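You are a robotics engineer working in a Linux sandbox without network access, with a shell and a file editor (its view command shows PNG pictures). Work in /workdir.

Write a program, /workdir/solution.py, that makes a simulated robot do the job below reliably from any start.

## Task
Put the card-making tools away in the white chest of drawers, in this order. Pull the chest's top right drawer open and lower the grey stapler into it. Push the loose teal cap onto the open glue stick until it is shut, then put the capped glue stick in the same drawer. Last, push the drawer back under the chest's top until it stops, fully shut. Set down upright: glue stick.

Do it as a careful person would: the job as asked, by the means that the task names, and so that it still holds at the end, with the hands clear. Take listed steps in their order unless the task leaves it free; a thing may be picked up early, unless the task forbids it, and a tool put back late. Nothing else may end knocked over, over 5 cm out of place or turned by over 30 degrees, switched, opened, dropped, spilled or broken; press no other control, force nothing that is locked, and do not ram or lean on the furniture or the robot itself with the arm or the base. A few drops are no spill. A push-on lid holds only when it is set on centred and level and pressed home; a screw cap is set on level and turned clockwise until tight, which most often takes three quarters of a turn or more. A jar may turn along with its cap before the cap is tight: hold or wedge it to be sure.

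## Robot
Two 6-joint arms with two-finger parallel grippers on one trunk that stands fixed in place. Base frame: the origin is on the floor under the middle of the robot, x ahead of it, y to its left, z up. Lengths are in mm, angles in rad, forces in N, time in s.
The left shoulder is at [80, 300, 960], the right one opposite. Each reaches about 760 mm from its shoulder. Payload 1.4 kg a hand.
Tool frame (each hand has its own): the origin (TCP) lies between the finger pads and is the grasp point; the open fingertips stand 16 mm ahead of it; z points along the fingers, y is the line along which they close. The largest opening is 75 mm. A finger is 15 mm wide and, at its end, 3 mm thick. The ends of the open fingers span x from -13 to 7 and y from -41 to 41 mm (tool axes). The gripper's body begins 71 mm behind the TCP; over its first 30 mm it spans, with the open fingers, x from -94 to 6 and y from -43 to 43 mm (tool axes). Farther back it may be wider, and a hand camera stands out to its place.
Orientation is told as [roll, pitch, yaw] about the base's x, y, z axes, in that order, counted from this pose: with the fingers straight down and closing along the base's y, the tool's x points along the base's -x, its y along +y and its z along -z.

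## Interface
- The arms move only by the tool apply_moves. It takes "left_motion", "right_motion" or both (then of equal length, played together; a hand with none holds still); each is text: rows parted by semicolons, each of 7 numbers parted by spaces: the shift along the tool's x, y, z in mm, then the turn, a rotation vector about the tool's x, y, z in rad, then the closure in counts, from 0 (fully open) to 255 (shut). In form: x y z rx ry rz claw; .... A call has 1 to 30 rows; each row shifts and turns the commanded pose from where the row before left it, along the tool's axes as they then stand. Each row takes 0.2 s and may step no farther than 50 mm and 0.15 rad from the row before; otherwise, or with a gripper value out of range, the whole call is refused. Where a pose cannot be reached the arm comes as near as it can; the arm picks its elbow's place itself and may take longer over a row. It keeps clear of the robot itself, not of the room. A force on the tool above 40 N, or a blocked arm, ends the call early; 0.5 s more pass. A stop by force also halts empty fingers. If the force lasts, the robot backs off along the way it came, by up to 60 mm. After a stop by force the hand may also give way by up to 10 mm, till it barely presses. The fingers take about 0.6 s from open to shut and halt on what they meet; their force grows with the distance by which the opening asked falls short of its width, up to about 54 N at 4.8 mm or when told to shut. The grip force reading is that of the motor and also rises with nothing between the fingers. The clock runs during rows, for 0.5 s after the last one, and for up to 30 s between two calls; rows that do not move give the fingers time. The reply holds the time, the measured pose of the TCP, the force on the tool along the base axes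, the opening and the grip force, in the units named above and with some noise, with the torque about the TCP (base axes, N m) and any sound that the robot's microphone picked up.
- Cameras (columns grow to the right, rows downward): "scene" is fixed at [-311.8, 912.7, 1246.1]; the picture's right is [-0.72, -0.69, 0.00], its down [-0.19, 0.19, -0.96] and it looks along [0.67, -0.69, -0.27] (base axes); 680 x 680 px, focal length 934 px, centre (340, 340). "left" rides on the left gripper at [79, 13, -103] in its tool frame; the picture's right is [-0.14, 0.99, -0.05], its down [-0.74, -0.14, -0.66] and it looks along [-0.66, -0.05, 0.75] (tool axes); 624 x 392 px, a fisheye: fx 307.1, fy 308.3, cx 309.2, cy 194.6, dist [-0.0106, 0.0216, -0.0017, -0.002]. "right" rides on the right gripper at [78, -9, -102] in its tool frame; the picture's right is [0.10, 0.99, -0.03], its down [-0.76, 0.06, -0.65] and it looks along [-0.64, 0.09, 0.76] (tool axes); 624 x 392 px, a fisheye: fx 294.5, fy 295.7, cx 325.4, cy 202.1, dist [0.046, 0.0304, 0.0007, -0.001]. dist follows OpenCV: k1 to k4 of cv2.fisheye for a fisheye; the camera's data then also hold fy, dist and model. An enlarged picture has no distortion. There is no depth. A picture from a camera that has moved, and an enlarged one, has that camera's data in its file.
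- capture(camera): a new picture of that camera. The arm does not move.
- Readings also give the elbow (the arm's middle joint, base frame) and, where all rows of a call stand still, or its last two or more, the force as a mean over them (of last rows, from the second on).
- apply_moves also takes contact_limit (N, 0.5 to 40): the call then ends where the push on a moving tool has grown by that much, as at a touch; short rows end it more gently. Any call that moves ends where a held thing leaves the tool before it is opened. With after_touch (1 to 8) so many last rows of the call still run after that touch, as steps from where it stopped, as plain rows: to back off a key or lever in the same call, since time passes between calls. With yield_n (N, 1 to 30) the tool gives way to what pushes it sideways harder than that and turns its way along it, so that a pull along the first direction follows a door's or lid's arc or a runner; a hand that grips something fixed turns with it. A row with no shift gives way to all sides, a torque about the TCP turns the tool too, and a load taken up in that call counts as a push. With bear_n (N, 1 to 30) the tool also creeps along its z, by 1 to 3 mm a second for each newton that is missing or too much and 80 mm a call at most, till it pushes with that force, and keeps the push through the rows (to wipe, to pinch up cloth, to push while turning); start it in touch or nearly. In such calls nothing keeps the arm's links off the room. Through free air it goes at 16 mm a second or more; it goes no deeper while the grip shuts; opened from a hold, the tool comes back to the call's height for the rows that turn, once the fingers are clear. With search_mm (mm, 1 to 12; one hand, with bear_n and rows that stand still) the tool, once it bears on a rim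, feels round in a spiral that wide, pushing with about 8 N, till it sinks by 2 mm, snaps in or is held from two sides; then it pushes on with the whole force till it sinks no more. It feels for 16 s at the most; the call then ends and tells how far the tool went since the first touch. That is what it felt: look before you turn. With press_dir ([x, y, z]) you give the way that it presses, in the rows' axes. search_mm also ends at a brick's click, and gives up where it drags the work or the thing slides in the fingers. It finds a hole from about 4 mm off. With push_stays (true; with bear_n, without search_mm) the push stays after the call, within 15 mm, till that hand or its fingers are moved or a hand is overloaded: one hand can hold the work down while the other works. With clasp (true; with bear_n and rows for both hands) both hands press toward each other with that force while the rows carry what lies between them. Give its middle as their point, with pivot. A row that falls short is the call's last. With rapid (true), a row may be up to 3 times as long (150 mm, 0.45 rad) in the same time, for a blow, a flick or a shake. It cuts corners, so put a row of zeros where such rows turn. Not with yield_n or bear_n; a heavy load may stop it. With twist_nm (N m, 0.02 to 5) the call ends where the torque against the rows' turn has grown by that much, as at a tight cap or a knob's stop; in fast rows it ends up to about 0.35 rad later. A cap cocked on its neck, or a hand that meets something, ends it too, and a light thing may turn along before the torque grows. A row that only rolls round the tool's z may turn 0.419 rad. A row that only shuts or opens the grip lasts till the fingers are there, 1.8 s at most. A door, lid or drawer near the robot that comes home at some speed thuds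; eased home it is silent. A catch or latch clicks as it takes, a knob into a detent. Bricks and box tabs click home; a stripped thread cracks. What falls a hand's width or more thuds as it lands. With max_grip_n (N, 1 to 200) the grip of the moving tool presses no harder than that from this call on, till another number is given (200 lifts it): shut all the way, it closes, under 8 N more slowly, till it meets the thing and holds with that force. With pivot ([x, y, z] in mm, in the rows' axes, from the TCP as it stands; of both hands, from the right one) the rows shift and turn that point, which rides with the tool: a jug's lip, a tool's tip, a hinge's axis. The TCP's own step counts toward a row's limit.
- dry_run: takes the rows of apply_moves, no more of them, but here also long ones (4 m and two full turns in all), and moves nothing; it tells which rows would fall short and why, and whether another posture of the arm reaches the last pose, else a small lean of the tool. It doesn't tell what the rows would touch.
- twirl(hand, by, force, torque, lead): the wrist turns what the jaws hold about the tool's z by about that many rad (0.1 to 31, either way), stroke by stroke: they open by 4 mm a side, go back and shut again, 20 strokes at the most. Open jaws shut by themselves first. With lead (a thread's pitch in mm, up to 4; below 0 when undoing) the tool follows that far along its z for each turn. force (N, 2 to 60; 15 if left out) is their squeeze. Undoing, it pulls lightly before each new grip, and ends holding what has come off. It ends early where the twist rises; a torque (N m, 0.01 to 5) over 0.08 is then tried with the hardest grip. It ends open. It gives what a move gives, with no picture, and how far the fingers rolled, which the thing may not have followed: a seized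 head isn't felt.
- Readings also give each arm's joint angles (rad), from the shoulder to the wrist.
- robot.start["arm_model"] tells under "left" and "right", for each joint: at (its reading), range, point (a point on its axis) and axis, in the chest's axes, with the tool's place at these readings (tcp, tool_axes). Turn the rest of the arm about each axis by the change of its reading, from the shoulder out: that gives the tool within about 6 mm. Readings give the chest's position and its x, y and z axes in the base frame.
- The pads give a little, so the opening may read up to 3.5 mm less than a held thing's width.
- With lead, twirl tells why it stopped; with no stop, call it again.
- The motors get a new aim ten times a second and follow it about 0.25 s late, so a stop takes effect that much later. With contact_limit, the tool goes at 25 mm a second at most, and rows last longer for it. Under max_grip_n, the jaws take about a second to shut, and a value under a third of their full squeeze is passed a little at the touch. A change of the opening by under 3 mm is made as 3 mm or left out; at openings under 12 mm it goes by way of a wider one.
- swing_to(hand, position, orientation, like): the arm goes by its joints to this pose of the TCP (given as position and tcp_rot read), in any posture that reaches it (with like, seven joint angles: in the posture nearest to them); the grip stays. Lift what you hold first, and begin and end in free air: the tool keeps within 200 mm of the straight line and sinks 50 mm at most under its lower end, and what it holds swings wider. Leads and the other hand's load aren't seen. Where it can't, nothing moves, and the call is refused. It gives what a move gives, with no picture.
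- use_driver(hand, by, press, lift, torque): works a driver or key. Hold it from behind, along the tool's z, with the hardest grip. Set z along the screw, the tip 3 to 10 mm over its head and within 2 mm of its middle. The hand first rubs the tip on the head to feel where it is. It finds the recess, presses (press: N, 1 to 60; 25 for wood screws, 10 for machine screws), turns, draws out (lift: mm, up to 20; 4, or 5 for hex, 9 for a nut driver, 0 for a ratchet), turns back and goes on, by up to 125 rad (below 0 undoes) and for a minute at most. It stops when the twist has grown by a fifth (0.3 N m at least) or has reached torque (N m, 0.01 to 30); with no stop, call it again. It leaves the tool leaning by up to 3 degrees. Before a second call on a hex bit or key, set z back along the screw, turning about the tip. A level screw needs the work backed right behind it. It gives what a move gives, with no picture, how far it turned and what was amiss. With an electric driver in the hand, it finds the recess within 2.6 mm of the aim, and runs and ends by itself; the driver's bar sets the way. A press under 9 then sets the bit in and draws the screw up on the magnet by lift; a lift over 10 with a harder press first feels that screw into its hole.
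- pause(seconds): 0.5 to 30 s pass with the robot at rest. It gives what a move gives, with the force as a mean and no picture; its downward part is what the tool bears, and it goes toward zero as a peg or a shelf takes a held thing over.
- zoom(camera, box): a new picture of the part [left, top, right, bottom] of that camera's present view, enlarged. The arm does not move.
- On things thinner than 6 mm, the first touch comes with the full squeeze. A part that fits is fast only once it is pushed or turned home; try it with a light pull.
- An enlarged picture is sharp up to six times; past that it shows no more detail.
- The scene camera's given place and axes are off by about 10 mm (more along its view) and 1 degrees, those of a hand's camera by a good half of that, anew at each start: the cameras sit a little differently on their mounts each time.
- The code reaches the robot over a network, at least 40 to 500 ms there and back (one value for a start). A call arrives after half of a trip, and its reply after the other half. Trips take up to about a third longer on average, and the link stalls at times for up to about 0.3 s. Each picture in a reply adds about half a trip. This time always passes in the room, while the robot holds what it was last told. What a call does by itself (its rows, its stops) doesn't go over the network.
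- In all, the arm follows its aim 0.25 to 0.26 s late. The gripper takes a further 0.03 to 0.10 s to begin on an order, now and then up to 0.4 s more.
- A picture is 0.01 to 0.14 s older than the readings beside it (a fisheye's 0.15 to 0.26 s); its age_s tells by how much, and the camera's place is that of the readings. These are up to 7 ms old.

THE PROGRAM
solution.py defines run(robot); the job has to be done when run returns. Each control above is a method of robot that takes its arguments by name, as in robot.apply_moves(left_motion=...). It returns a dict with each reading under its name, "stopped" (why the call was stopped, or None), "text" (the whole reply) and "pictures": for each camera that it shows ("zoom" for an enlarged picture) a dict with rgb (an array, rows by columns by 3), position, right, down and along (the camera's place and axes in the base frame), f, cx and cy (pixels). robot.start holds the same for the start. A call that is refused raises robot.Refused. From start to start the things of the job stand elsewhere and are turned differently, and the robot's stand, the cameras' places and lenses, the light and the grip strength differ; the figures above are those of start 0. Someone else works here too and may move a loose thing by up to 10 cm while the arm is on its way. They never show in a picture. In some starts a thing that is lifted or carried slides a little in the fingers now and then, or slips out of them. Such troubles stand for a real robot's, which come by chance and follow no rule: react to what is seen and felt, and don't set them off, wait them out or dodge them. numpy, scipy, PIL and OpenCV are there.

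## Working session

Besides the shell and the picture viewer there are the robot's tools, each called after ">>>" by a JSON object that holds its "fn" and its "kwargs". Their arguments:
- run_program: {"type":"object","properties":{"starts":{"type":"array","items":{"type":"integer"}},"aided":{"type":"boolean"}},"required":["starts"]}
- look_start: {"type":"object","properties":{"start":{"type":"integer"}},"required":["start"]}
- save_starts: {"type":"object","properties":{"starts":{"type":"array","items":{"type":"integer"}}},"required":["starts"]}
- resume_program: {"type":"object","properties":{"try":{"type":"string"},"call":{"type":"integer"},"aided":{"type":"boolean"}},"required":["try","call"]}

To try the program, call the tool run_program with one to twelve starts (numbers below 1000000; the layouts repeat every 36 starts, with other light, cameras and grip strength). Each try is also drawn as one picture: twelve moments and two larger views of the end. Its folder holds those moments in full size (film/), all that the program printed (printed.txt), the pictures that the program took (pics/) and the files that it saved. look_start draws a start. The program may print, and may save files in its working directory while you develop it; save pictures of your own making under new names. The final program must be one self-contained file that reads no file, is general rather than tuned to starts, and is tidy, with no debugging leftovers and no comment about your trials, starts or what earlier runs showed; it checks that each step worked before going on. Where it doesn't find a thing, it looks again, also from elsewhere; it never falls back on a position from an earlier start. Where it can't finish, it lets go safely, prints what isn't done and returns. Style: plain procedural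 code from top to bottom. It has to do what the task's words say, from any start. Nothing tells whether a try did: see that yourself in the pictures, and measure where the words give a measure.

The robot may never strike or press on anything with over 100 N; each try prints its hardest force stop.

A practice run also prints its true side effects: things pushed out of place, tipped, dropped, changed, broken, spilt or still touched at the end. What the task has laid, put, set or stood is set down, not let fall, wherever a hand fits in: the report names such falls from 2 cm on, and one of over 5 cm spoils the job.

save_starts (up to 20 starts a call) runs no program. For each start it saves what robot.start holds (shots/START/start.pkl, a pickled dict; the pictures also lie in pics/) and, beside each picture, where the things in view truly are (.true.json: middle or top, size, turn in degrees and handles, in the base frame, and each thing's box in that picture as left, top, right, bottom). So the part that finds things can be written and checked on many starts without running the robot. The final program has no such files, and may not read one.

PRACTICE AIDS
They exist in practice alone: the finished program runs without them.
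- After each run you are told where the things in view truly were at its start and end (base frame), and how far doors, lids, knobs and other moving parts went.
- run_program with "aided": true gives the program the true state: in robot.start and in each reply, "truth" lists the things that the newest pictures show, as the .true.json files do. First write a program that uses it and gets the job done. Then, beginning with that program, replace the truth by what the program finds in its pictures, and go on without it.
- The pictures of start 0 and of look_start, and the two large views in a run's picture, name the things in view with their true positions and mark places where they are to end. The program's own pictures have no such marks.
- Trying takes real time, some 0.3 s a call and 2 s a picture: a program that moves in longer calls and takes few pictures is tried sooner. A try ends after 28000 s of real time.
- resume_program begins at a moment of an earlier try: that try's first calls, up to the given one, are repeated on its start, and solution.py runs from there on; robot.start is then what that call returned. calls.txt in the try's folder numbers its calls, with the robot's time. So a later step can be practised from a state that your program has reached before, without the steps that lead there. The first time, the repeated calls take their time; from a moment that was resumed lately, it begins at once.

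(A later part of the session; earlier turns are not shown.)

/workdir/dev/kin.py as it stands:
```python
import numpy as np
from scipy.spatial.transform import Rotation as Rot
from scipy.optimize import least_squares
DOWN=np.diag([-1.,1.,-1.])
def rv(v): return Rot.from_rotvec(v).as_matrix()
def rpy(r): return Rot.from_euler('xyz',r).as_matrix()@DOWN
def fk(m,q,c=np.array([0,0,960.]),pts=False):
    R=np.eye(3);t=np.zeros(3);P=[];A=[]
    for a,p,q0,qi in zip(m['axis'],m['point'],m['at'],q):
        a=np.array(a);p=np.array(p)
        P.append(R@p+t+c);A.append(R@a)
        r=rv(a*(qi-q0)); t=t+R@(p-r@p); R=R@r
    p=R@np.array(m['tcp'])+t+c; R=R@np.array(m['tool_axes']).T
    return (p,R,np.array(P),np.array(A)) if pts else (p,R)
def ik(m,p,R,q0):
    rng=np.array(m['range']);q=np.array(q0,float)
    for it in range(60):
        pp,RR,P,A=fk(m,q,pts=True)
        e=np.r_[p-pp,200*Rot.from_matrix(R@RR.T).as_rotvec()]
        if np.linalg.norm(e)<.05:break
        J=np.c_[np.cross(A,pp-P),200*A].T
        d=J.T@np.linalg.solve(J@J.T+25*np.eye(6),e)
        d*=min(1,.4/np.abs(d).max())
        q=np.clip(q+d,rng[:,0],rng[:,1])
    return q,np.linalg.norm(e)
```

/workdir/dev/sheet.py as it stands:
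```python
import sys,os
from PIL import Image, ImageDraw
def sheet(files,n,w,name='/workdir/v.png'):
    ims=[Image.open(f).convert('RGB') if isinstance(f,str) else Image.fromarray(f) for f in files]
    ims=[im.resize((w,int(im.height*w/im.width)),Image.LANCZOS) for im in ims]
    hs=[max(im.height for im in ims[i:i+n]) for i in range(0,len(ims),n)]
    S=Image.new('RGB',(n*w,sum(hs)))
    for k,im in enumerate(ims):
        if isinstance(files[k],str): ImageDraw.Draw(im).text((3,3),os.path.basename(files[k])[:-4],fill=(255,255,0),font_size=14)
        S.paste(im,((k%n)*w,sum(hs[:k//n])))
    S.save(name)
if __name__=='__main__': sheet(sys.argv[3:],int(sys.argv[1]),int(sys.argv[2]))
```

>>> {"fn": "run_program", "kwargs": {"starts": [1,8,46], "aided": true}}

```text
start 1: the program ran to its end; ended at 236 s after 87 calls; force stops 0; side effects: stapler arm is still touched; picture: runs/006_start1/film.png
truly, at the start (base frame, mm): top right craft chest drawer middle [657.0, 298.0, 710.0], slid to 0.0 (shut 0.0, open 333.0); stapler middle [445.0, 478.0, 848.0], turned -115.0 degrees; glue stick middle [333.0, 534.0, 880.0], turned -63.0 degrees; stapler arm middle [444.0, 477.0, 873.0], turned to -0.0 degrees (shut 0.0, open 9.0); glue stick cap middle [267.0, 521.0, 851.0], turned -17.0 degrees; top left craft chest drawer middle [390.0, 536.0, 710.0], slid to 0.0 (shut 0.0, open 333.0); dish cloth middle [687.0, 329.0, 833.0], its own corners [[466.0, 307.0, 833.0], [702.0, 116.0, 834.0], [898.0, 348.0, 833.0], [663.0, 539.0, 835.0]], 100% lying open; hole punch lever middle [581.0, 573.0, 886.0], turned to -0.0 degrees (shut 0.0, open 16.0); hole punch middle [580.0, 583.0, 850.0], turned 6.0 degrees; second left craft chest drawer middle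 [390.0, 536.0, 536.0], slid to 0.0 (shut 0.0, open 333.0); second right craft chest drawer middle [657.0, 298.0, 536.0], slid to 0.0 (shut 0.0, open 333.0)
truly, at the end (base frame, mm): top right craft chest drawer middle [657.0, 298.0, 710.0], slid to 0.0 (shut 0.0, open 333.0); stapler middle [362.0, 55.0, 941.0], turned 113.0 degrees; glue stick middle [333.0, 534.0, 880.0], turned -63.0 degrees; stapler arm middle [344.0, 58.0, 959.0], turned to -0.0 degrees (shut 0.0, open 9.0); dish cloth middle [687.0, 329.0, 833.0], its own corners [[466.0, 307.0, 833.0], [702.0, 116.0, 834.0], [898.0, 348.0, 833.0], [663.0, 539.0, 835.0]], 100% lying open
truly, parts that move: top right craft chest drawer slides from 0 (shut) to 333 (open) mm: 0 at the start, 0 to 0 on the way, 0 at the end; stapler arm turns from 0 (shut) to 9 (open) degrees: -0 at the start, -0 to -0 on the way, -0 at the end; top left craft chest drawer slides from 0 (shut) to 333 (open) mm: 0 at the start, 0 to 0 on the way, 0 at the end; hole punch lever turns from 0 (shut) to 16 (open) degrees: -0 at the start, -0 to -0 on the way, -0 at the end; second left craft chest drawer slides from 0 (shut) to 333 (open) mm: 0 at the start, 0 to 0 on the way, 0 at the end; second right craft chest drawer slides from 0 (shut) to 333 (open) mm: 0 at the start, 0 to 0 on the way, 0 at the end; dye pump slides from 0 (shut) to 13 (open) mm: -0 at the start, -0 to -0 on the way, -0 at the end
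-1.2 -9.9] [-0.2  1.7  0.3] F [0.7, -1.8, -4.2] w 33.8 None []
cal t 166.9 cmd [456.  241.2 971.1] err [ 1.1  0.2 -4.7] [-0.3 -0.3 -0.3] F [-6.2, 1.7, -4.8] w 33.8 None []
cal t 169.7 cmd [ 335.2  110.  1040.2] err [ 0.4  0.8 -8.4] [ 0.8  1.3 -0.4] F [3.0, -1.5, -0.8] w 33.8 None []
cal t 172.6 cmd [ 348.7  212.6 1076.6] err [-0.9  1.2 -8.6] [1.2 1.1 0.4] F [-0.4, -0.4, -3.6] w 33.8 None []
cal t 175.0 cmd [404.8 179.5 945.7] err [-3.9  3.9 -5.2] [1.6 1.1 0.3] F [0.4, -0.2, 0.1] w 33.8 None []
cal t 177.7 cmd [529.4 251.2 994.8] err [ -8.    2.8 -10.9] [-0.1  2.2  0.3] F [-4.7, 0.0, -3.5] w 33.8 None []
cal t 181.4 cmd [ 511.6  248.2 1036.8] err [ -6.9   1.4 -21.9] [ 0.6  3.7 -0.4] F [-4.4, 1.5, -5.6] w 33.8 None []
cal t 186.6 cmd [329.2 252.1 999.6] err [ 0.4 -2.2 -5.7] [-0.4  0.7  0.4] F [2.7, 0.4, 0.9] w 33.8 None []
cal t 188.8 cmd [262.5 151.2 985.2] err [-0.  -1.3 -1.6] [-0.3  0.3 -0.4] F [1.6, -0.4, -1.1] w 33.8 None []
cal t 191.5 cmd [ 401.8   76.6 1074.2] err [ -9.    3.5 -14.9] [ 1.8  2.6 -0.6] F [-1.4, 1.7, -4.0] w 34.0 None []
cal t 194.8 cmd [ 536.   294.4 1049. ] err [-5.2 -0.4 -8.8] [ 0.6  1.7 -0.3] F [-6.3, 0.9, -5.4] w 34.0 None []
cal t 198.6 cmd [ 354.3  199.1 1048.9] err [-0.5  1.8 -7. ] [0.7 1.6 0.9] F [3.2, -1.0, -1.0] w 34.0 None []
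cal t 201.1 cmd [503.4 196.3 955.4] err [-5.5 -1.2 -5.9] [-0.1  1.  -0.5] F [-6.5, 1.8, -4.6] w 34.0 None []
cal t 203.3 cmd [ 458.8  213.3 1042.6] err [ -2.2   1.4 -16. ] [ 1.2  2.3 -0.2] F [0.9, -0.3, -4.8] w 33.8 None []
cal t 207.2 cmd [ 435.5   75.1 1037.4] err [ -4.1   4.9 -16.9] [1.7 3.1 0.9] F [3.1, -0.1, -1.4] w 33.8 None []
cal t 209.9 cmd [ 528.2  204.2 1034.9] err [-5.1  0.4 -8. ] [ 0.5  1.6 -0.3] F [-6.8, 1.4, -6.1] w 34.0 None []
cal t 214.1 cmd [414.3 284.3 963.1] err [ -8.7  -1.4 -15.5] [ 0.4  3.4 -0.7] F [2.4, -1.1, -0.6] w 33.8 None []
cal t 218.0 cmd [502.4 140.6 970.4] err [-4.5  5.  -6.7] [1.1 1.  0.5] F [-6.1, 1.9, -4.0] w 33.8 None []
cal t 220.6 cmd [ 425.8  124.5 1013.9] err [ -2.3   2.4 -13.4] [0.8 2.7 0.3] F [3.5, -0.8, -1.0] w 33.8 None []
cal t 223.9 cmd [ 397.8  192.1 1027.3] err [-3.9 -0.  -5.5] [ 0.5  1.  -0.5] F [-4.2, 1.6, -3.9] w 34.0 None []
cal t 227.9 cmd [ 454.5  170.1 1025.5] err [ -4.    2.7 -13. ] [0.9 2.6 0.6] F [4.3, -0.8, 0.0] w 34.0 None []
cal t 232.4 cmd [499.8 113.8 951.4] err [-6.6  4.5 -9.8] [ 1.3  2.2 -0.4] F [0.2, -0.4, -0.7] w 34.0 None []
cal t 236.2 cmd [353.   57.4 965.6] err [ -3.1   0.2 -12. ] [ 0.6  2.2 -0.2] F [3.8, -2.8, -2.5] w 34.0 None []

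start 8: the program ran to its end; ended at 216 s after 87 calls; force stops 0; side effects: stapler arm is still touched; picture: runs/006_start8/film.png
truly, at the start (base frame, mm): top right craft chest drawer middle [698.0, 304.0, 714.0], slid to 0.0 (shut 0.0, open 333.0); stapler middle [480.0, 424.0, 853.0], turned -102.0 degrees; glue stick middle [274.0, 534.0, 883.0], turned 150.0 degrees; stapler arm middle [480.0, 423.0, 878.0], turned to -0.0 degrees (shut 0.0, open 9.0); glue stick cap middle [324.0, 542.0, 855.0], turned -58.0 degrees; top left craft chest drawer middle [448.0, 560.0, 714.0], slid to 0.0 (shut 0.0, open 333.0); dish cloth middle [730.0, 333.0, 838.0], its own corners [[508.0, 326.0, 838.0], [730.0, 119.0, 839.0], [941.0, 338.0, 838.0], [720.0, 544.0, 839.0]], 100% lying open; hole punch lever middle [670.0, 576.0, 893.0], turned to -0.0 degrees (shut 0.0, open 16.0); hole punch middle [677.0, 583.0, 855.0], turned -46.0 degrees; second left craft chest drawer middle [447.0, 560.0, 541.0], slid to 0.0 (shut 0.0, open 333.0)
truly, at the end (base frame, mm): top right craft chest drawer middle [698.0, 304.0, 714.0], slid to 0.0 (shut 0.0, open 333.0); stapler middle [367.0, 67.0, 937.0], turned 85.0 degrees; glue stick middle [274.0, 534.0, 883.0], turned 150.0 degrees; stapler arm middle [348.0, 80.0, 948.0], turned to -0.0 degrees (shut 0.0, open 9.0)
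truly, parts that move: top right craft chest drawer slides from 0 (shut) to 333 (open) mm: 0 at the start, 0 to 0 on the way, 0 at the end; stapler arm turns from 0 (shut) to 9 (open) degrees: -0 at the start, -0 to -0 on the way, -0 at the end; top left craft chest drawer slides from 0 (shut) to 333 (open) mm: 0 at the start, 0 to 0 on the way, 0 at the end; hole punch lever turns from 0 (shut) to 16 (open) degrees: -0 at the start, -0 to -0 on the way, -0 at the end; second left craft chest drawer slides from 0 (shut) to 333 (open) mm: 0 at the start, 0 to 0 on the way, 0 at the end; dye pump slides from 0 (shut) to 13 (open) mm: -0 at the start, -0 to -0 on the way, -0 at the end; second right craft chest drawer slides from 0 (shut) to 333 (open) mm: 0 at the start, 0 to 0 on the way, 0 at the end
.2 -11.2] [-0.5  1.7  0.4] F [-0.5, -1.1, -5.7] w 32.5 None []
cal t 151.2 cmd [456.  241.2 971.1] err [ 2.6 -2.1 -3.7] [-0.9 -0.6  0. ] F [-5.8, 2.1, -5.3] w 32.5 None []
cal t 153.9 cmd [ 335.2  110.  1040.2] err [ 1.7  0.2 -6.7] [ 0.6  0.8 -0.1] F [3.8, -1.6, 0.2] w 32.5 None []
cal t 156.5 cmd [ 348.7  212.6 1076.6] err [-0.2  1.4 -8.6] [0.8 1.2 0.3] F [-1.6, -0.6, -5.4] w 32.5 None []
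cal t 158.8 cmd [404.8 179.5 945.7] err [-4.   3.8 -6.2] [1.4 1.4 0.2] F [0.7, 0.4, -0.5] w 32.5 None []
cal t 161.2 cmd [529.4 251.2 994.8] err [ -9.4   1.9 -11.4] [-0.4  2.2  0.2] F [-5.4, 1.1, -3.9] w 32.8 None []
cal t 164.6 cmd [ 511.6  248.2 1036.8] err [ -6.3   1.3 -20.5] [ 0.4  3.4 -0.3] F [-0.3, 0.2, -4.5] w 32.8 None []
cal t 169.4 cmd [329.2 252.1 999.6] err [ 0.7 -2.8 -5.8] [-0.9  0.6  0.5] F [2.5, 0.4, -1.3] w 32.5 None []
cal t 171.4 cmd [262.5 151.2 985.2] err [-2.2 -2.1 -4.2] [-0.4  0.7 -0.2] F [0.5, 0.7, -1.1] w 32.8 None []
cal t 173.9 cmd [ 401.8   76.6 1074.2] err [ -7.3   3.7 -15. ] [ 1.5  2.4 -0.6] F [-3.1, 2.3, -5.0] w 32.8 None []
cal t 176.9 cmd [ 536.   294.4 1049. ] err [-4.5  0.4 -7.6] [ 0.5  1.  -0.4] F [-5.3, -0.1, -4.0] w 32.8 None []
cal t 180.5 cmd [ 354.3  199.1 1048.9] err [ 0.6  1.4 -7.4] [0.4 1.2 0.5] F [1.4, 0.0, -0.6] w 32.8 None []
cal t 182.7 cmd [503.4 196.3 955.4] err [-5.2 -4.1 -5.7] [-0.4  0.8 -0.6] F [-5.8, 2.1, -5.0] w 32.8 None []
cal t 184.7 cmd [ 458.8  213.3 1042.6] err [ -1.2   0.1 -13.8] [ 1.1  2.1 -0.3] F [1.2, -0.7, -3.2] w 32.8 None []
cal t 188.4 cmd [ 435.5   75.1 1037.4] err [ -3.1   6.  -17.4] [1.8 3.1 1. ] F [4.1, -0.6, -0.1] w 32.8 None []
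cal t 190.8 cmd [ 528.2  204.2 1034.9] err [-4.3 -0.4 -6.3] [-0.   1.  -0.6] F [-6.9, 1.4, -6.5] w 32.8 None []
cal t 194.8 cmd [414.3 284.3 963.1] err [ -8.   -0.3 -14.1] [ 0.3  3.2 -0.9] F [2.9, -0.8, -1.6] w 32.8 None []
cal t 198.5 cmd [502.4 140.6 970.4] err [-1.5  5.2 -6.7] [1.2 0.6 0.8] F [-6.4, 2.4, -4.6] w 32.8 None []
cal t 200.9 cmd [ 425.8  124.5 1013.9] err [ -4.4   2.1 -11.8] [0.5 2.6 0.1] F [4.5, -1.4, -0.2] w 32.8 None []
cal t 203.9 cmd [ 397.8  192.1 1027.3] err [-1.4 -0.2 -6. ] [ 0.3  0.7 -0.5] F [-3.8, 1.0, -4.0] w 32.8 None []
cal t 207.7 cmd [ 454.5  170.1 1025.5] err [ -3.5   1.3 -12.5] [0.6 2.7 0.9] F [3.9, -1.0, -0.5] w 32.8 None []
cal t 212.0 cmd [499.8 113.8 951.4] err [-6.9  3.6 -8.9] [ 1.   2.2 -0.6] F [-0.6, 0.2, -0.1] w 32.8 None []
cal t 215.6 cmd [353.   57.4 965.6] err [ -2.2  -0.  -12.6] [ 0.2  2.2 -0. ] F [1.3, -3.5, -1.2] w 32.8 None []

start 46: the program ran to its end; ended at 209 s after 87 calls; force stops 0; side effects: stapler is still touched; stapler arm is still touched; picture: runs/006_start46/film.png
truly, at the start (base frame, mm): top right craft chest drawer middle [664.0, 262.0, 710.0], slid to 0.0 (shut 0.0, open 333.0); stapler middle [441.0, 423.0, 848.0], turned -10.0 degrees; glue stick middle [362.0, 523.0, 874.0], turned 125.0 degrees; stapler arm middle [442.0, 423.0, 873.0], turned to -0.0 degrees (shut 0.0, open 9.0); glue stick cap middle [274.0, 513.0, 849.0], turned -62.0 degrees; top left craft chest drawer middle [416.0, 520.0, 710.0], slid to 0.0 (shut 0.0, open 333.0); dish cloth middle [696.0, 290.0, 833.0], its own corners [[474.0, 286.0, 833.0], [693.0, 77.0, 834.0], [907.0, 293.0, 833.0], [688.0, 501.0, 835.0]], 100% lying open; hole punch lever middle [639.0, 534.0, 887.0], turned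 to -0.0 degrees (shut 0.0, open 16.0); hole punch middle [646.0, 541.0, 850.0], turned -46.0 degrees; second left craft chest drawer middle [416.0, 520.0, 537.0], slid to 0.0 (shut 0.0, open 333.0); second right craft chest drawer middle [664.0, 262.0, 537.0], slid to 0.0 (shut 0.0, open 333.0)
truly, at the end (base frame, mm): top right craft chest drawer middle [664.0, 262.0, 710.0], slid to 0.0 (shut 0.0, open 333.0); stapler middle [357.0, 80.0, 936.0], turned -68.0 degrees; glue stick middle [362.0, 523.0, 874.0], turned 125.0 degrees; stapler arm middle [339.0, 79.0, 953.0], turned to -0.0 degrees (shut 0.0, open 9.0); dish cloth middle [696.0, 290.0, 833.0], its own corners [[474.0, 286.0, 833.0], [693.0, 77.0, 834.0], [907.0, 293.0, 833.0], [688.0, 501.0, 835.0]], 100% lying open
truly, parts that move: top right craft chest drawer slides from 0 (shut) to 333 (open) mm: 0 at the start, 0 to 0 on the way, 0 at the end; stapler arm turns from 0 (shut) to 9 (open) degrees: -0 at the start, -0 to -0 on the way, -0 at the end; top left craft chest drawer slides from 0 (shut) to 333 (open) mm: 0 at the start, 0 to 0 on the way, 0 at the end; hole punch lever turns from 0 (shut) to 16 (open) degrees: -0 at the start, -0 to -0 on the way, -0 at the end; second left craft chest drawer slides from 0 (shut) to 333 (open) mm: 0 at the start, 0 to 0 on the way, 0 at the end; second right craft chest drawer slides from 0 (shut) to 333 (open) mm: 0 at the start, 0 to 0 on the way, 0 at the end; dye pump slides from 0 (shut) to 13 (open) mm: -0 at the start, -0 to -0 on the way, -0 at the end
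 -2.6 -9.2] [-0.1  1.3  0.1] F [0.0, -0.5, -4.2] w 33.1 None []
cal t 145.6 cmd [456.  241.2 971.1] err [ 4.6 -1.4 -3.4] [-0.7 -1.2 -0.1] F [-6.1, 1.4, -5.1] w 33.1 None []
cal t 148.2 cmd [ 335.2  110.  1040.2] err [ 0.3 -0.7 -7. ] [ 0.7  1.3 -0.4] F [2.4, -1.5, -1.1] w 33.1 None []
cal t 150.8 cmd [ 348.7  212.6 1076.6] err [ -0.1   0.9 -10.5] [1.  1.4 0.2] F [-0.1, -0.1, -4.5] w 33.1 None []
cal t 153.0 cmd [404.8 179.5 945.7] err [-3.8  3.5 -5.8] [1.4 1.1 0.3] F [0.3, -0.8, 0.1] w 33.1 None []
cal t 155.4 cmd [529.4 251.2 994.8] err [ -8.1   1.3 -10.5] [0.  2.2 0.2] F [-6.5, 1.7, -5.3] w 33.1 None []
cal t 158.7 cmd [ 511.6  248.2 1036.8] err [ -5.3   0.8 -20. ] [ 0.6  3.3 -0.7] F [1.0, 0.4, -4.4] w 33.1 None []
cal t 163.5 cmd [329.2 252.1 999.6] err [ 1.  -2.9 -5.1] [-0.4  0.8  0.8] F [3.7, -0.6, 0.1] w 33.1 None []
cal t 165.5 cmd [262.5 151.2 985.2] err [-0.1 -1.8 -2.5] [-0.3  0.3 -0. ] F [-0.2, 1.5, -1.8] w 33.1 None []
cal t 167.8 cmd [ 401.8   76.6 1074.2] err [ -8.9   2.  -14.5] [ 1.9  2.4 -0.7] F [-1.9, 2.1, -3.6] w 33.1 None []
cal t 170.8 cmd [ 536.   294.4 1049. ] err [-5.   0.6 -6.9] [ 0.3  1.3 -0.5] F [-6.0, 0.4, -6.3] w 33.1 None []
cal t 174.4 cmd [ 354.3  199.1 1048.9] err [-0.7  1.6 -7. ] [0.8 1.2 0.7] F [4.1, -1.1, 0.7] w 33.1 None []
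cal t 176.6 cmd [503.4 196.3 955.4] err [-4.6 -1.5 -6.4] [-0.   0.5 -0.5] F [-5.2, 1.9, -5.1] w 33.1 None []
cal t 178.5 cmd [ 458.8  213.3 1042.6] err [ -1.1   0.2 -13. ] [ 0.8  2.  -0.2] F [1.3, -0.6, -3.4] w 33.1 None []
cal t 182.1 cmd [ 435.5   75.1 1037.4] err [ -3.6   4.1 -16.6] [1.7 2.6 0.7] F [2.3, -0.9, -0.9] w 33.1 None []
cal t 184.5 cmd [ 528.2  204.2 1034.9] err [-4.3 -0.4 -6.4] [ 0.3  1.1 -0.7] F [-6.4, 1.2, -6.2] w 33.1 None []
cal t 188.4 cmd [414.3 284.3 963.1] err [ -7.2  -0.7 -13.8] [ 0.6  3.3 -0.7] F [3.0, -0.4, -1.9] w 33.1 None []
cal t 192.0 cmd [502.4 140.6 970.4] err [-2.   3.6 -6.5] [1.  0.6 0.6] F [-0.2, 0.0, -2.8] w 33.1 None []
cal t 194.4 cmd [ 425.8  124.5 1013.9] err [ -3.6   1.  -11.3] [1.  2.7 0.3] F [4.1, -1.5, -0.9] w 33.1 None []
cal t 197.4 cmd [ 397.8  192.1 1027.3] err [-2.6 -0.7 -5.4] [ 0.3  0.8 -0.2] F [-4.2, 1.4, -5.0] w 33.1 None []
cal t 201.2 cmd [ 454.5  170.1 1025.5] err [ -3.4   0.4 -12.1] [0.6 2.4 0.5] F [4.7, -1.9, 0.3] w 33.1 None []
cal t 205.3 cmd [499.8 113.8 951.4] err [-6.8  3.2 -7.9] [ 1.2  2.1 -0.8] F [-0.2, 0.6, -0.5] w 33.1 None []
cal t 208.9 cmd [353.   57.4 965.6] err [ -2.6  -0.7 -12.2] [ 0.5  1.9 -0.1] F [1.9, -2.1, -2.2] w 33.1 None []
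```

```bash
cd /workdir; head -12 runs/006_start1/printed.txt | cut -c1-400; cat > dev/t3.py <<'E'
from util import *
def stap(tr):
    T={t['name']:t for t in tr}
    s,a=T['stapler'],T['stapler arm']
    return np.array([s['centre'],a['centre'],a['handles'][0],a['pivot']]),np.array(a['axis']),s
for n in (1,8,46):
    L=pickle.load(open(f'runs/006_start{n}/log.pkl','rb'));m=L[0][1]['arm_model']['left']
    P0,a0,s0=stap(L[0][1]['truth'])
    Rs=rv([0,0,np.radians(s0['yaw'])]);print((P0-P0[0])@Rs,a0@Rs)
    M=(P0-P0[0])@Rs;M[:,1]=0
    k=0
    for tag,r in L:
        if tag in('go cal','up','shut'):
            P,a,s=stap(r['truth'])
            A=np.r_[P-P.mean(0),[100*a]];B=np.r_[M-M.mean(0),[[0,-100,0]]]
            Ro=Rot.align_vectors(A,B)[0].as_matrix();c=P.mean(0)-Ro@M.mean(0)
            p=np.array(r['left_position']);R=rpy(r['left_tcp_rot'])
            rel=R.T@Ro@DOWN
            if rel[0,0]<0: rel=rel@rv([0,0,np.pi])
            pf,Rf=fk(m,r['left_joint angles'])
            k+=1
            if k<12 or k>70:print(tag,R.T@(c-p),np.degrees(Rot.from_matrix(rel).as_rotvec()),np.array(r['left_joint angles']),pf-p)
E
python3 dev/t3.py; cd runs/006_start1/pics; ls *.png
```

```text
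left hand would fall short: row 2 (row 2: joint 4 at its end (1 is at the shoulder); short by 285.0 mm and 0.0 rad; no clear posture reaches the last pose from here)
 t 1.5 cmd [380. 300. 940.] err [-1.9 -0.7 -4.7] [ 0.   0.7 -0. ] F [-0.5, -0.2, -1.7] w 75.0 None []
 t 4.3 cmd [445. 478. 927.] err [-0.7 -1.1  3.7] [ 0.5 -0.2 -0.4] F [-8.4, -5.1, -3.2] w 75.0 None []
 t 7.1 cmd [445. 478. 864.] err [1.4 0.2 6.2] [ 0.8 -0.5 -0.4] F [-1.2, -0.8, 2.9] w 75.0 None []
  fix t 8.4 cmd [443.6 477.8 857.8] err [0.9 0.5 5.6] [ 0.6 -0.6 -0.3] F [4.9, 3.3, 1.4] w 75.0 None []
  fix t 9.5 cmd [444.1 477.5 858.4] err [0.3 0.6 4.6] [ 0.4 -0.6 -0.3] F [-3.2, -2.0, 0.3] w 75.0 None []
  fix t 10.7 cmd [444.7 477.4 859.4] err [-0.1 -0.4  3.2] [ 0.3 -0.5 -0.3] F [-10.8, -4.1, -1.4] w 75.0 None []
 t 14.7 cmd [444.7 477.4 859.4] err [-1.4  0.4  2.8] [ 0.3  0.1 -0.3] F [-1.1, 0.3, 1.6] w 33.7 None []
t: 14.7
left_position: [443.3, 477.8, 862.2]
left_tcp_rot: [0.01, 0.007, 1.134]
left_ft_force: [-1.1, 0.3, 1.6]
[[  0.     0.     0.  ]
 [  1.33  -0.48  25.  ]
 [-40.72  -0.23  40.  ]
 [ 58.6   -0.26   8.  ]] [ 0. -1.  0.]
000_left.png
000_right.png
000_scene.png
004_left.png
010_left.png
011_scene.png
013_left.png
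016_left.png
017_scene.png
019_left.pngTraceback (most recent call last):
  File "/workdir/dev/t3.py", line 17, in <module>
    p=np.array(r['left_position']);R=rpy(r['left_tcp_rot'])
               ~^^^^^^^^^^^^^^^^^
KeyError: 'left_position'
```

```bash
cd /workdir; sed -i "s/if tag in('go cal','up','shut'):/if tag[:2]=='go' and r['left_grip_width']<50:/" dev/t3.py; python3 dev/t3.py; cd runs/006_start1/pics; python3 /workdir/dev/sheet.py 3 500 004_left.png 010_left.png 016_left.png 011_scene.png 017_scene.png
```

```text
[[  0.     0.     0.  ]
 [  1.33  -0.48  25.  ]
 [-40.72  -0.23  40.  ]
 [ 58.6   -0.26   8.  ]] [ 0. -1.  0.]
go  [-1.   -1.78 14.17] [ 0.58 -0.44 -1.63] [-0.49  0.81  0.    1.16  1.18  1.58  0.64] [-0.08 -0.34 -0.17]
go  [-2.28 -2.81 14.68] [ 0.94 -0.7  -1.29] [-0.5   0.81  0.    0.87  1.47  1.57  0.64] [-0.05 -0.31  0.09]
go  [-3.    0.35 14.06] [ 0.11 -0.77 -1.33] [0.13 0.47 0.   1.35 1.33 1.57 0.14] [ 0.27  0.13 -0.06]
go cal [ 0.3  -3.94 13.84] [ 1.1  -0.41 -1.39] [ 0.16 -0.27  0.    2.35  0.5   1.15 -1.36] [0.33 0.31 0.24]
go cal [-3.14  1.59 14.45] [ 0.32 -1.35 -1.3 ] [0.31 0.12 0.   1.75 0.67 1.93 1.43] [-0.26  0.01 -0.76]
go cal [ 1.69 -1.78 14.12] [ 0.6  -0.25 -1.43] [-0.05 -0.51  0.    2.12  0.88  1.22 -0.48] [-0.1   0.09 -0.21]
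go cal [ 2.72 -1.14 13.3 ] [ 0.59  0.29 -1.42] [ 0.45  0.    0.    2.06  0.58  1.3  -0.7 ] [0.21 0.22 0.15]
go cal [-0.14 -1.12 13.07] [ 0.38 -0.46 -0.79] [0.41 0.07 0.   1.43 1.18 1.95 0.32] [0.18 0.35 0.17]
go cal [-0.48  0.51 13.61] [ 0.21 -0.52 -1.27] [0.2  0.04 0.   1.9  0.76 1.69 0.6 ] [-0.19  0.02  0.14]
go cal [-1.09  0.63 14.17] [ 0.32 -0.53 -1.71] [0.29 0.26 0.   1.47 1.24 1.67 0.23] [-0.4  -0.16 -0.35]
go cal [-0.68  2.93 15.14] [-0.39 -0.1  -1.26] [0.48 0.3  0.   1.41 0.74 1.26 0.52] [-0.13  0.09 -0.02]
go cal [-2.02 -2.37 16.08] [ 0.57  0.75 -1.54] [ 0.39  0.2   0.    1.54  0.95  1.54 -1.02] [0.12 0.37 0.4 ]
go cal [-3.79  2.1  16.4 ] [ 0.07 -0.31 -0.88] [0.46 0.26 0.   1.85 0.29 1.94 0.82] [-0.24 -0.5   0.25]
go cal [-0.9  -0.7  17.34] [ 0.02  0.29 -1.02] [ 0.95  0.09  0.    2.    0.47  2.11 -0.26] [ 0.09 -0.02  0.04]
[[  0.     0.     0.  ]
 [  0.98   0.21  25.  ]
 [-41.     0.49  40.  ]
 [ 58.25   0.11   8.  ]] [-0. -1.  0.]
go  [ 0.53  1.65 13.28] [-0.05 -0.26  6.16] [-0.37  0.81  0.    1.14  1.19  1.57  0.99] [0.12 0.31 0.05]
go  [ 0.1   1.82 13.25] [ 0.07 -0.64  6.35] [-0.37  0.81  0.    0.83  1.5   1.57  0.99] [0.59 0.17 0.23]
go  [-7.88 -0.43 11.65] [0.33 1.64 5.77] [0.13 0.48 0.   1.34 1.34 1.57 0.14] [-0.21 -0.31  0.17]
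go cal [-6.72 -2.98 17.95] [4.38 2.95 5.23] [ 0.16 -0.27  0.    2.36  0.5   1.15 -1.35] [ 0.01 -0.02 -0.21]
go cal [-1.6   5.63 12.59] [1.11 0.61 6.29] [0.31 0.12 0.   1.75 0.66 1.93 1.42] [ 0.32 -0.04  0.71]
go cal [ 1.63 -2.05 14.49] [2.05 5.15 5.05] [-0.06 -0.52  0.    2.11  0.88  1.21 -0.49] [0.3  0.08 0.43]
go cal [-0.5   2.47 13.45] [2.22 5.26 5.14] [ 0.44  0.    0.    2.06  0.57  1.3  -0.7 ] [0.06 0.11 0.41]
go cal [-1.65  0.33  8.85] [0.76 3.27 6.32] [0.41 0.07 0.   1.43 1.17 1.94 0.32] [0.15 0.33 0.42]
go cal [-0.65  1.12 11.7 ] [0.22 2.9  5.96] [0.2  0.04 0.   1.9  0.76 1.69 0.6 ] [0.4  0.04 0.5 ]
go cal [-3.29  1.93  9.81] [0.26 3.47 6.02] [0.3  0.26 0.   1.47 1.23 1.66 0.24] [-0.13  0.07  0.09]
go cal [ 0.1   6.83 16.59] [-0.16  1.19  4.99] [0.48 0.29 0.   1.41 0.73 1.26 0.53] [0.37 0.12 0.49]
go cal [10.33  1.   20.89] [  3.49 -24.36   5.29] [ 0.4   0.2   0.    1.53  0.95  1.54 -1.01] [0.   0.07 0.33]
go cal [11.85  5.75 22.33] [  0.61 -27.63   7.05] [0.46 0.26 0.   1.85 0.29 1.94 0.83] [ 0.19 -0.84  0.53]
go cal [10.34  6.3  22.22] [  1.54 -25.03   7.08] [ 0.95  0.09  0.    2.    0.46  2.1  -0.26] [-0.2  -0.5   0.48]
[[  0.     0.     0.  ]
 [  0.98   0.17  25.  ]
 [-40.78   0.93  40.  ]
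 [ 58.86   0.22   8.  ]] [-0.01 -1.    0.  ]
go  [-0.39 -3.   12.57] [-1.61 -0.09 -1.1 ] [-0.27  0.72  0.    1.32  1.11  1.57 -0.45] [-0.24  0.31  0.13]
go  [-4.13 -0.94  9.6 ] [-3.66 -0.6  -0.8 ] [-0.27  0.71  0.    1.05  1.4   1.57 -0.44] [-0.23 -0.2   0.03]
go  [-4.6   3.75  9.43] [-5.26 -0.81 -1.15] [0.13 0.47 0.   1.36 1.33 1.57 0.12] [-0.09 -0.27 -0.13]
go cal [ 7.89 -4.24 13.96] [-0.5  -0.4  -2.16] [ 0.16 -0.28  0.    2.36  0.5   1.16 -1.35] [0.36 0.08 0.77]
go cal [ 4.01  6.79 17.35] [-6.03 -2.59  0.24] [0.32 0.12 0.   1.75 0.67 1.93 1.43] [-0.04 -0.07  0.05]
go cal [13.63  0.82 14.12] [-3.32  2.3  -2.34] [-0.05 -0.52  0.    2.11  0.88  1.22 -0.48] [ 0.22 -0.15  0.14]
go cal [17.05  2.78 11.44] [-2.96  2.85 -1.63] [ 0.45  0.    0.    2.06  0.58  1.3  -0.71] [-0.1   0.27 -0.08]
go cal [ 8.43  3.69 12.58] [-5.51  0.69  0.39] [0.42 0.06 0.   1.44 1.17 1.95 0.32] [0.03 0.08 0.12]
go cal [ 7.48  5.06 13.67] [-6.32  0.71 -0.31] [0.2  0.04 0.   1.9  0.76 1.69 0.6 ] [ 0.07  0.08 -0.36]
go cal [ 6.62  6.21 10.24] [-5.54  1.23 -0.91] [0.3  0.26 0.   1.48 1.23 1.67 0.24] [0.09 0.25 0.06]
go cal [ 7.79 12.55 15.41] [-6.83  0.94 -1.82] [0.48 0.29 0.   1.4  0.74 1.26 0.53] [0.03 0.23 0.31]
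go cal [22.24 -1.37 13.2 ] [-1.21  1.53 -1.11] [ 0.4   0.2   0.    1.53  0.95  1.54 -1.01] [ 0.09 -0.26  0.11]
go cal [16.15  9.14 17.57] [-6.27 -1.37  0.42] [0.46 0.26 0.   1.85 0.29 1.94 0.82] [ 0.23 -0.08 -0.04]
go cal [24.66  6.37 15.32] [-4.57  3.05  1.1 ] [ 0.95  0.09  0.    2.    0.46  2.11 -0.27] [-0.34 -0.42  0.15]
```

View /workdir/v.png

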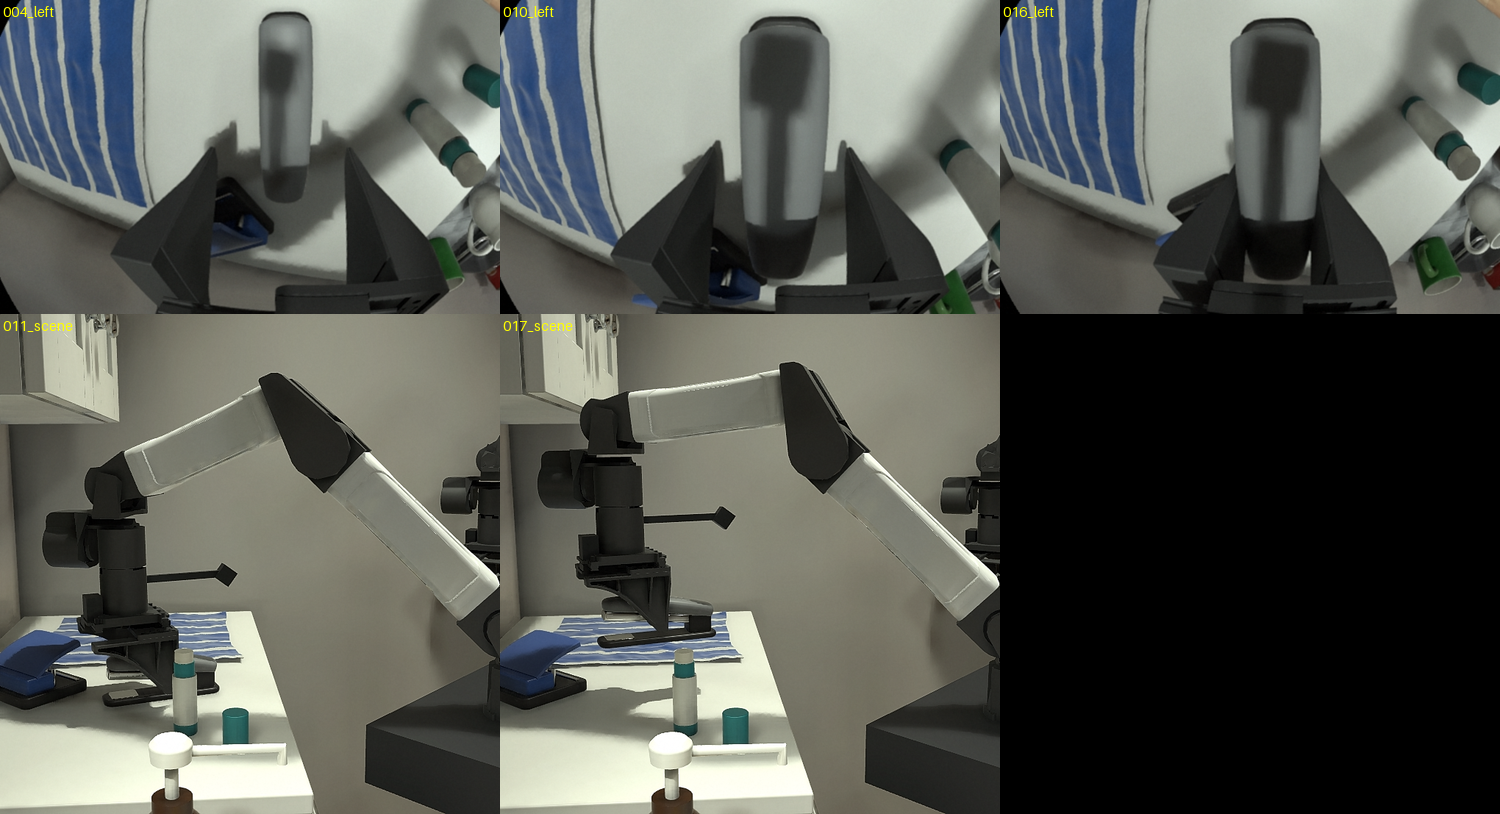

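```bash
cd /workdir; cat > dev/t4.py <<'E'
from util import *
M=np.array([[0,0,0],[1.1,0,25],[-40.8,0,40],[58.6,0,8.]])
def stap(tr):
    T={t['name']:t for t in tr}
    s,a=T['stapler'],T['stapler arm']
    P,a=np.array([s['centre'],a['centre'],a['handles'][0],a['pivot']]),np.array(a['axis'])
    A=np.r_[P-P.mean(0),[100*a]];B=np.r_[M-M.mean(0),[[0,-100,0]]]
    Ro=Rot.align_vectors(A,B)[0].as_matrix();c=P.mean(0)-Ro@M.mean(0)
    return c,Ro
if __name__=='__main__':
 for n in (1,8,46):
    L=pickle.load(open(f'runs/006_start{n}/log.pkl','rb'));m=L[0][1]['arm_model']['left']
    D=[(np.array(r['left_joint angles']),*stap(r['truth']),np.array(r['left_position']),rpy(r['left_tcp_rot'])) for tag,r in L if tag[:2]=='go' and r['left_grip_width']<50][1:]
    if len(sys.argv)>1:D=D[:int(sys.argv[1])]
    qm=np.mean([d[0] for d in D],0);J=[0,1,3,4,5,6]
    rel0=D[0][4].T@D[0][2]
    def res(x,mode):
        out=[]
        for i,(q,c,Ro,pr,Rr) in enumerate(D):
            qq=q.copy();qq[J]+=x[6:12]
            if 'g' in mode: qq[J]+=x[12:18]*(q-qm)[J]
            p0,R0=fk(m,q)
            p,R=fk(m,qq);p=p+pr-p0
            o=x[:6]+(x[18:24]*i/70 if 'd' in mode else 0)
            b=x[24:27] if 'b' in mode else 0
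            out.append(np.r_[R.T@(c-p-b)-o[:3],np.degrees(Rot.from_matrix(R.T@Ro@(rv(o[3:6])@rel0).T).as_rotvec())])
        return np.r_[np.ravel(out),x*1e-2]
    for mode in ('','d','db','gdb'):
        s=least_squares(res,np.zeros(27),args=(mode,),loss='soft_l1');r=s.fun[:-27].reshape(-1,6)
        print(n,mode,'rms',r.std(0),'off',np.degrees(s.x[6:12]),'gain',s.x[12:18]*100,'obj',s.x[:3],np.degrees(s.x[3:6]),'drift',s.x[18:21],np.degrees(s.x[21:24]),'b',s.x[24:27])
        if mode=='':print(np.round(r[:,0],0),np.round(r[:,4],0))
E
python3 dev/t4.py
```

```text
1  rms [1.11 1.04 0.89 0.29 0.33 0.19] off [ 0.04  0.09  0.38 -0.09  0.62 27.67] gain [0. 0. 0. 0. 0. 0.] obj [-7.14 17.44 13.47] [-0.21  0.25 27.58] drift [0. 0. 0.] [0. 0. 0.] b [0. 0. 0.]
[ 2. -1.  1.  0.  2.  2.  2.  2.  1.  1.  1.  1.  2.  0.  1.  0. -0.  0.  1.  0.  0.  2.  0.  0.  0. -0. -0.  1.  1.  1. -2.  2. -0.  0.  1.  2.  1.  0. -1. -1. -1.  0.
 -0. -1. -1. -1.  0. -1. -0. -2. -2. -1.  0. -1. -1. -1. -0. -0.  1. -0. -1. -1. -0.  0. -1. -1. -3. -1. -1. -1. -2. -1.] [ 0. -1. -1. -0. -0.  0. -0.  0. -0.  0. -0. -0.  0.  0. -0.  0.  0. -0. -0. -1.  0.  1. -0. -0. -1. -0.  0. -0.  0. -0. -1.  0. -1.  0. -0. -0. -0.  0. -0. -0.  0. -0.
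 -0.  0.  0.  1.  0.  0.  0. -0. -1. -0. -0.  0.  0. -0.  0.  0.  0.  0. -0. -0. -0.  1.  0.  1. -0.  0.  1.  0.  0.  0.]
1 d rms [0.79 1.   0.53 0.25 0.3  0.19] off [ 0.05  0.08  0.4  -0.09  0.62  8.62] gain [ 0.  0.  0.  0. -0. -0.] obj [-2.04  4.66 12.3 ] [-0.03 -0.03  8.53] drift [-2.8  -0.39  2.32] [-0.26  0.6  -0.03] b [0. 0. 0.]
1 db rms [0.61 0.84 0.57 0.27 0.3  0.19] off [ 0.13 -0.13  0.33  0.33  0.54  6.  ] gain [ 0.  0. -0.  0. -0.  0.] obj [-2.05  2.71 10.87] [-0.11 -0.15  5.85] drift [-3.02 -0.46  2.32] [-0.26  0.59 -0.04] b [ 2.24  0.35 -2.56]
1 gdb rms [0.6  0.83 0.5  0.24 0.28 0.2 ] off [ 0.14 -0.47  0.34  0.59  0.57 -2.41] gain [-0.08  0.58 -0.   -0.56 -0.59 -0.02] obj [-2.15 -3.38 12.09] [-0.11 -0.09 -2.58] drift [-3.09 -0.18  2.41] [-0.19  0.6  -0.03] b [ 2.85  0.11 -3.09]
8  rms [6.56 2.12 3.58 0.56 9.   0.32] off [ 1.11  0.71 -0.47  1.08  1.81 -2.71] gain [0. 0. 0. 0. 0. 0.] obj [10.22  1.48 14.34] [  2.26 -11.97  -4.07] drift [0. 0. 0.] [0. 0. 0.] b [0. 0. 0.]
[-15. -21. -19. -16. -12. -13. -14. -15. -16. -16.  -9. -10.  -4.  -8.  -8.  -8.  -8.  -6.   0.  -1.   0.   7.   2.   2.   4.   3.   3.   6.   4.   4.  -2.   6.   1.
   3.   4.   3.   1.   4.   3.   0.   2.   2.   0.   0.  -1.  -0.   1.  -0.   2.   0.  -1.  -1.   3.   3.   3.   3.   2.  -2.   2.   1.   1.  -4.  -2.   2.  -2.   1.
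  -4.  -0.  -2.   0.  -4.  -1.] [ 13.  13.  14.  14.  16.  16.  16.  15.  15.  13.   4.   6.   7.   6.   6.   6.   4.   0.  -1.   0.   1.   3.   4.   4.   4.   3.   4.   3.   3.   4.   3.   3.   2.
   4.   4.   1.  -0.  -1.   0.  -0.   1.  -3.  -6.  -6.  -6.  -6.  -7.  -8.  -8.  -7.  -8.  -8.  -7.  -8.  -7.  -8.  -7. -11. -11. -11. -11. -14. -14. -14. -14. -15.
 -14. -13. -15. -14. -15. -13.]
8 d rms [5.39 2.12 1.56 0.55 2.58 0.29] off [ 1.28  0.49 -0.56  1.38  2.12 -3.76] gain [-0.  0. -0. -0. -0.  0.] obj [ 2.12 -0.74 11.07] [ 2.2   1.85 -5.27] drift [11.82  2.43 10.69] [  0.3  -29.28   0.01] b [0. 0. 0.]
8 db rms [5.23 0.91 1.01 0.45 2.59 0.21] off [ 0.68 -0.22 -0.41  2.62  2.39 -5.11] gain [ 0.  0.  0. -0.  0.  0.] obj [ 3.83 -0.86  6.46] [ 2.61  1.36 -6.07] drift [ 9.57  0.7  10.75] [  0.13 -29.32  -0.16] b [ 6.64 -7.25 -6.56]
8 gdb rms [5.19 0.88 0.94 0.44 2.58 0.21] off [ 0.71 -0.46 -0.74  3.16  2.47 -5.39] gain [-0.3   0.3  -0.22 -1.28 -1.23  0.12] obj [ 3.57 -1.    9.  ] [ 2.65  1.42 -6.38] drift [ 9.87  0.41 10.68] [  0.1  -29.42  -0.17] b [ 6.42 -7.31 -6.9 ]
46  rms [5.51 2.25 1.81 0.48 1.35 0.32] off [ 0.4   1.57 -1.68  2.56  2.31 -7.33] gain [0. 0. 0. 0. 0. 0.] obj [10.14 -6.8  12.35] [ 0.71 -0.98 -7.87] drift [0. 0. 0.] [0. 0. 0.] b [0. 0. 0.]
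[-21. -19.  -9.  -4.  -3.   0.  -5.  -4.  -7.  -5.  -6.  -4.   1.  -4.  -7.  -5.  -8.  -6.  -5.  -5.  -4.  -1.  -6.  -2.  -7.  -5.  -6.  -3.  -6.  -5.  -8.   0.  -5.
   0.   6.   3.   0.   5.   2.   0.   1.   1.  -1.   3.   4.   0.   2.   2.   2.   1.  -2.   0.   2.   4.   2.   4.   3.   5.   7.   3.   5.   0.   2.   9.   1.   8.
   1.   6.   2.   5.   3.  11.] [-2. -1. -2.  1.  1.  1.  1.  2.  1.  2.  1.  1.  1.  1.  1.  1.  1.  2.  2.  1.  1.  2.  2.  1.  1.  2.  1.  2.  1.  1. -2. -2. -3. -1. -1. -0. -1. -1. -1. -1. -1. -1.
 -1. -1. -1. -2. -0. -1. -0. -2. -1. -2. -1. -1. -2. -2. -3. -2. -2.  1.  0.  0.  0. -0.  2.  2.  0. -0. -0. -0.  0.  2.]
46 d rms [3.31 2.21 1.82 0.58 1.3  0.35] off [ 0.38  1.42 -1.27  2.1   2.22 -8.89] gain [-0.  0.  0. -0. -0.  0.] obj [ 2.25 -7.4  11.  ] [ 0.6   0.16 -9.53] drift [13.59 -1.39  1.14] [ 0.08 -1.89  0.24] b [0. 0. 0.]
46 db rms [2.34 0.89 0.8  0.32 1.33 0.23] off [ 0.52  0.22 -0.11  3.16  1.99  2.56] gain [ 0.  0. -0.  0. -0. -0.] obj [3.08 1.92 7.06] [ 0.42 -0.53  1.82] drift [12.21 -0.06  0.76] [ 0.17 -2.04  0.14] b [11.7  -0.57 -3.95]
46 gdb rms [2.29 0.89 0.78 0.29 1.29 0.26] off [ 0.56  0.04 -0.3   3.46  2.06  2.86] gain [-0.45  0.27 -0.18 -0.88 -0.84 -0.07] obj [3.03 2.23 8.7 ] [ 0.44 -0.48  2.07] drift [12.1  -0.19  0.76] [ 0.22 -2.04  0.16] b [11.49 -0.49 -4.2 ]
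```

```bash
cd /workdir; cat > dev/t5.py <<'E'
from util import *
import matplotlib
E
python3 -c "import matplotlib" ; cat > dev/t5.py <<'E'
from util import *
J=[0,1,3,4,5,6]
for n in (1,8,46):
    L=pickle.load(open(f'runs/006_start{n}/log.pkl','rb'));m=L[0][1]['arm_model']['left']
    E=[];TT=[];G=[]
    for tag,r in L:
        if tag=='go cal':
            q=np.array(r['left_joint angles']);qc,e=ik(m,*r['cmd'],q)
            p,R,P,A=fk(m,q,pts=True)
            tau=np.cross(A,p-P)@r['left_mean force']/1000+A@r['left_ft_torque']
            E.append(q-qc);TT.append(tau);G.append(np.cross(A,p-P)@[0,0,-1]/1000)
    E,TT,G=map(np.array,(E,TT,G))
    for j in J:
        k,b=np.polyfit(E[:,j],TT[:,j],1)
        g=np.polyfit(G[:,j],E[:,j],1) if j else [0,E[:,j].mean()]
        r=E[:,j]-np.polyval(g,G[:,j])
        print(n,j,'K %.1f b %.2f rms %.3f'%(k,b,np.std(TT[:,j]-k*E[:,j])),'sag',np.array(g)*1000,'band mrad',np.percentile(r,[2,25,50,75,98])*1000)
E
python3 dev/t5.py
```

```text
1 0 K 20.5 b -0.06 rms 0.284 sag [ 0.   -0.52] band mrad [-7.01 -2.85  0.19  3.12  7.66]
1 1 K -45.5 b 1.40 rms 0.621 sag [-37.25  21.64] band mrad [-15.44  -9.4   -2.55   8.63  20.99]
1 3 K 116.7 b -0.63 rms 1.071 sag [-13.89  19.16] band mrad [-18.46 -10.84   0.1   10.04  20.13]
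1 4 K -15.6 b 0.60 rms 1.221 sag [275.32 -10.44] band mrad [-13.9   -5.66  -0.9    5.18  12.27]
1 5 K 6.7 b 0.01 rms 0.113 sag [332.83   1.05] band mrad [-9.35 -4.14  0.09  3.91 11.22]
1 6 K 5.7 b 0.01 rms 0.133 sag [402.17  -0.23] band mrad [-10.49  -4.79   0.39   4.38  11.47]
8 0 K 23.8 b -0.04 rms 0.282 sag [ 0.   -1.24] band mrad [-6.09 -3.14 -0.3   2.99  8.24]
8 1 K -44.7 b 1.30 rms 0.647 sag [-32.24  18.1 ] band mrad [-16.43  -6.67  -1.99   5.99  21.88]
8 3 K 122.5 b -1.00 rms 1.138 sag [-2.84 18.02] band mrad [-17.1   -6.97   0.01   7.28  15.82]
8 4 K -19.3 b 0.51 rms 1.202 sag [280.99 -17.69] band mrad [-12.81  -6.3   -0.81   5.59  16.67]
8 5 K 6.9 b 0.01 rms 0.129 sag [357.05  -2.32] band mrad [-10.77  -4.5   -0.67   3.55  13.13]
8 6 K 6.5 b 0.02 rms 0.137 sag [463.51   0.84] band mrad [-9.02 -4.19  0.08  3.56 10.86]
46 0 K 34.3 b -0.09 rms 0.224 sag [0.   1.16] band mrad [-6.   -2.24 -0.37  1.83  7.29]
46 1 K -39.7 b 1.26 rms 0.639 sag [-34.45  18.53] band mrad [-15.9   -7.45  -3.41   7.33  23.56]
46 3 K 121.9 b -0.92 rms 0.963 sag [-19.5   22.38] band mrad [-16.65 -10.52   1.11   9.49  19.94]
46 4 K -22.4 b 0.55 rms 1.159 sag [280.35 -14.82] band mrad [-13.6   -6.33   0.47   5.87  14.45]
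46 5 K 6.3 b -0.02 rms 0.111 sag [304.09   1.36] band mrad [-10.89  -4.13  -0.25   4.24   8.97]
46 6 K 4.4 b 0.01 rms 0.135 sag [397.53   0.76] band mrad [-9.03 -3.98 -0.72  4.74 12.79]Traceback (most recent call last):
  File "<string>", line 1, in <module>
    import matplotlib
ModuleNotFoundError: No module named 'matplotlib'
```

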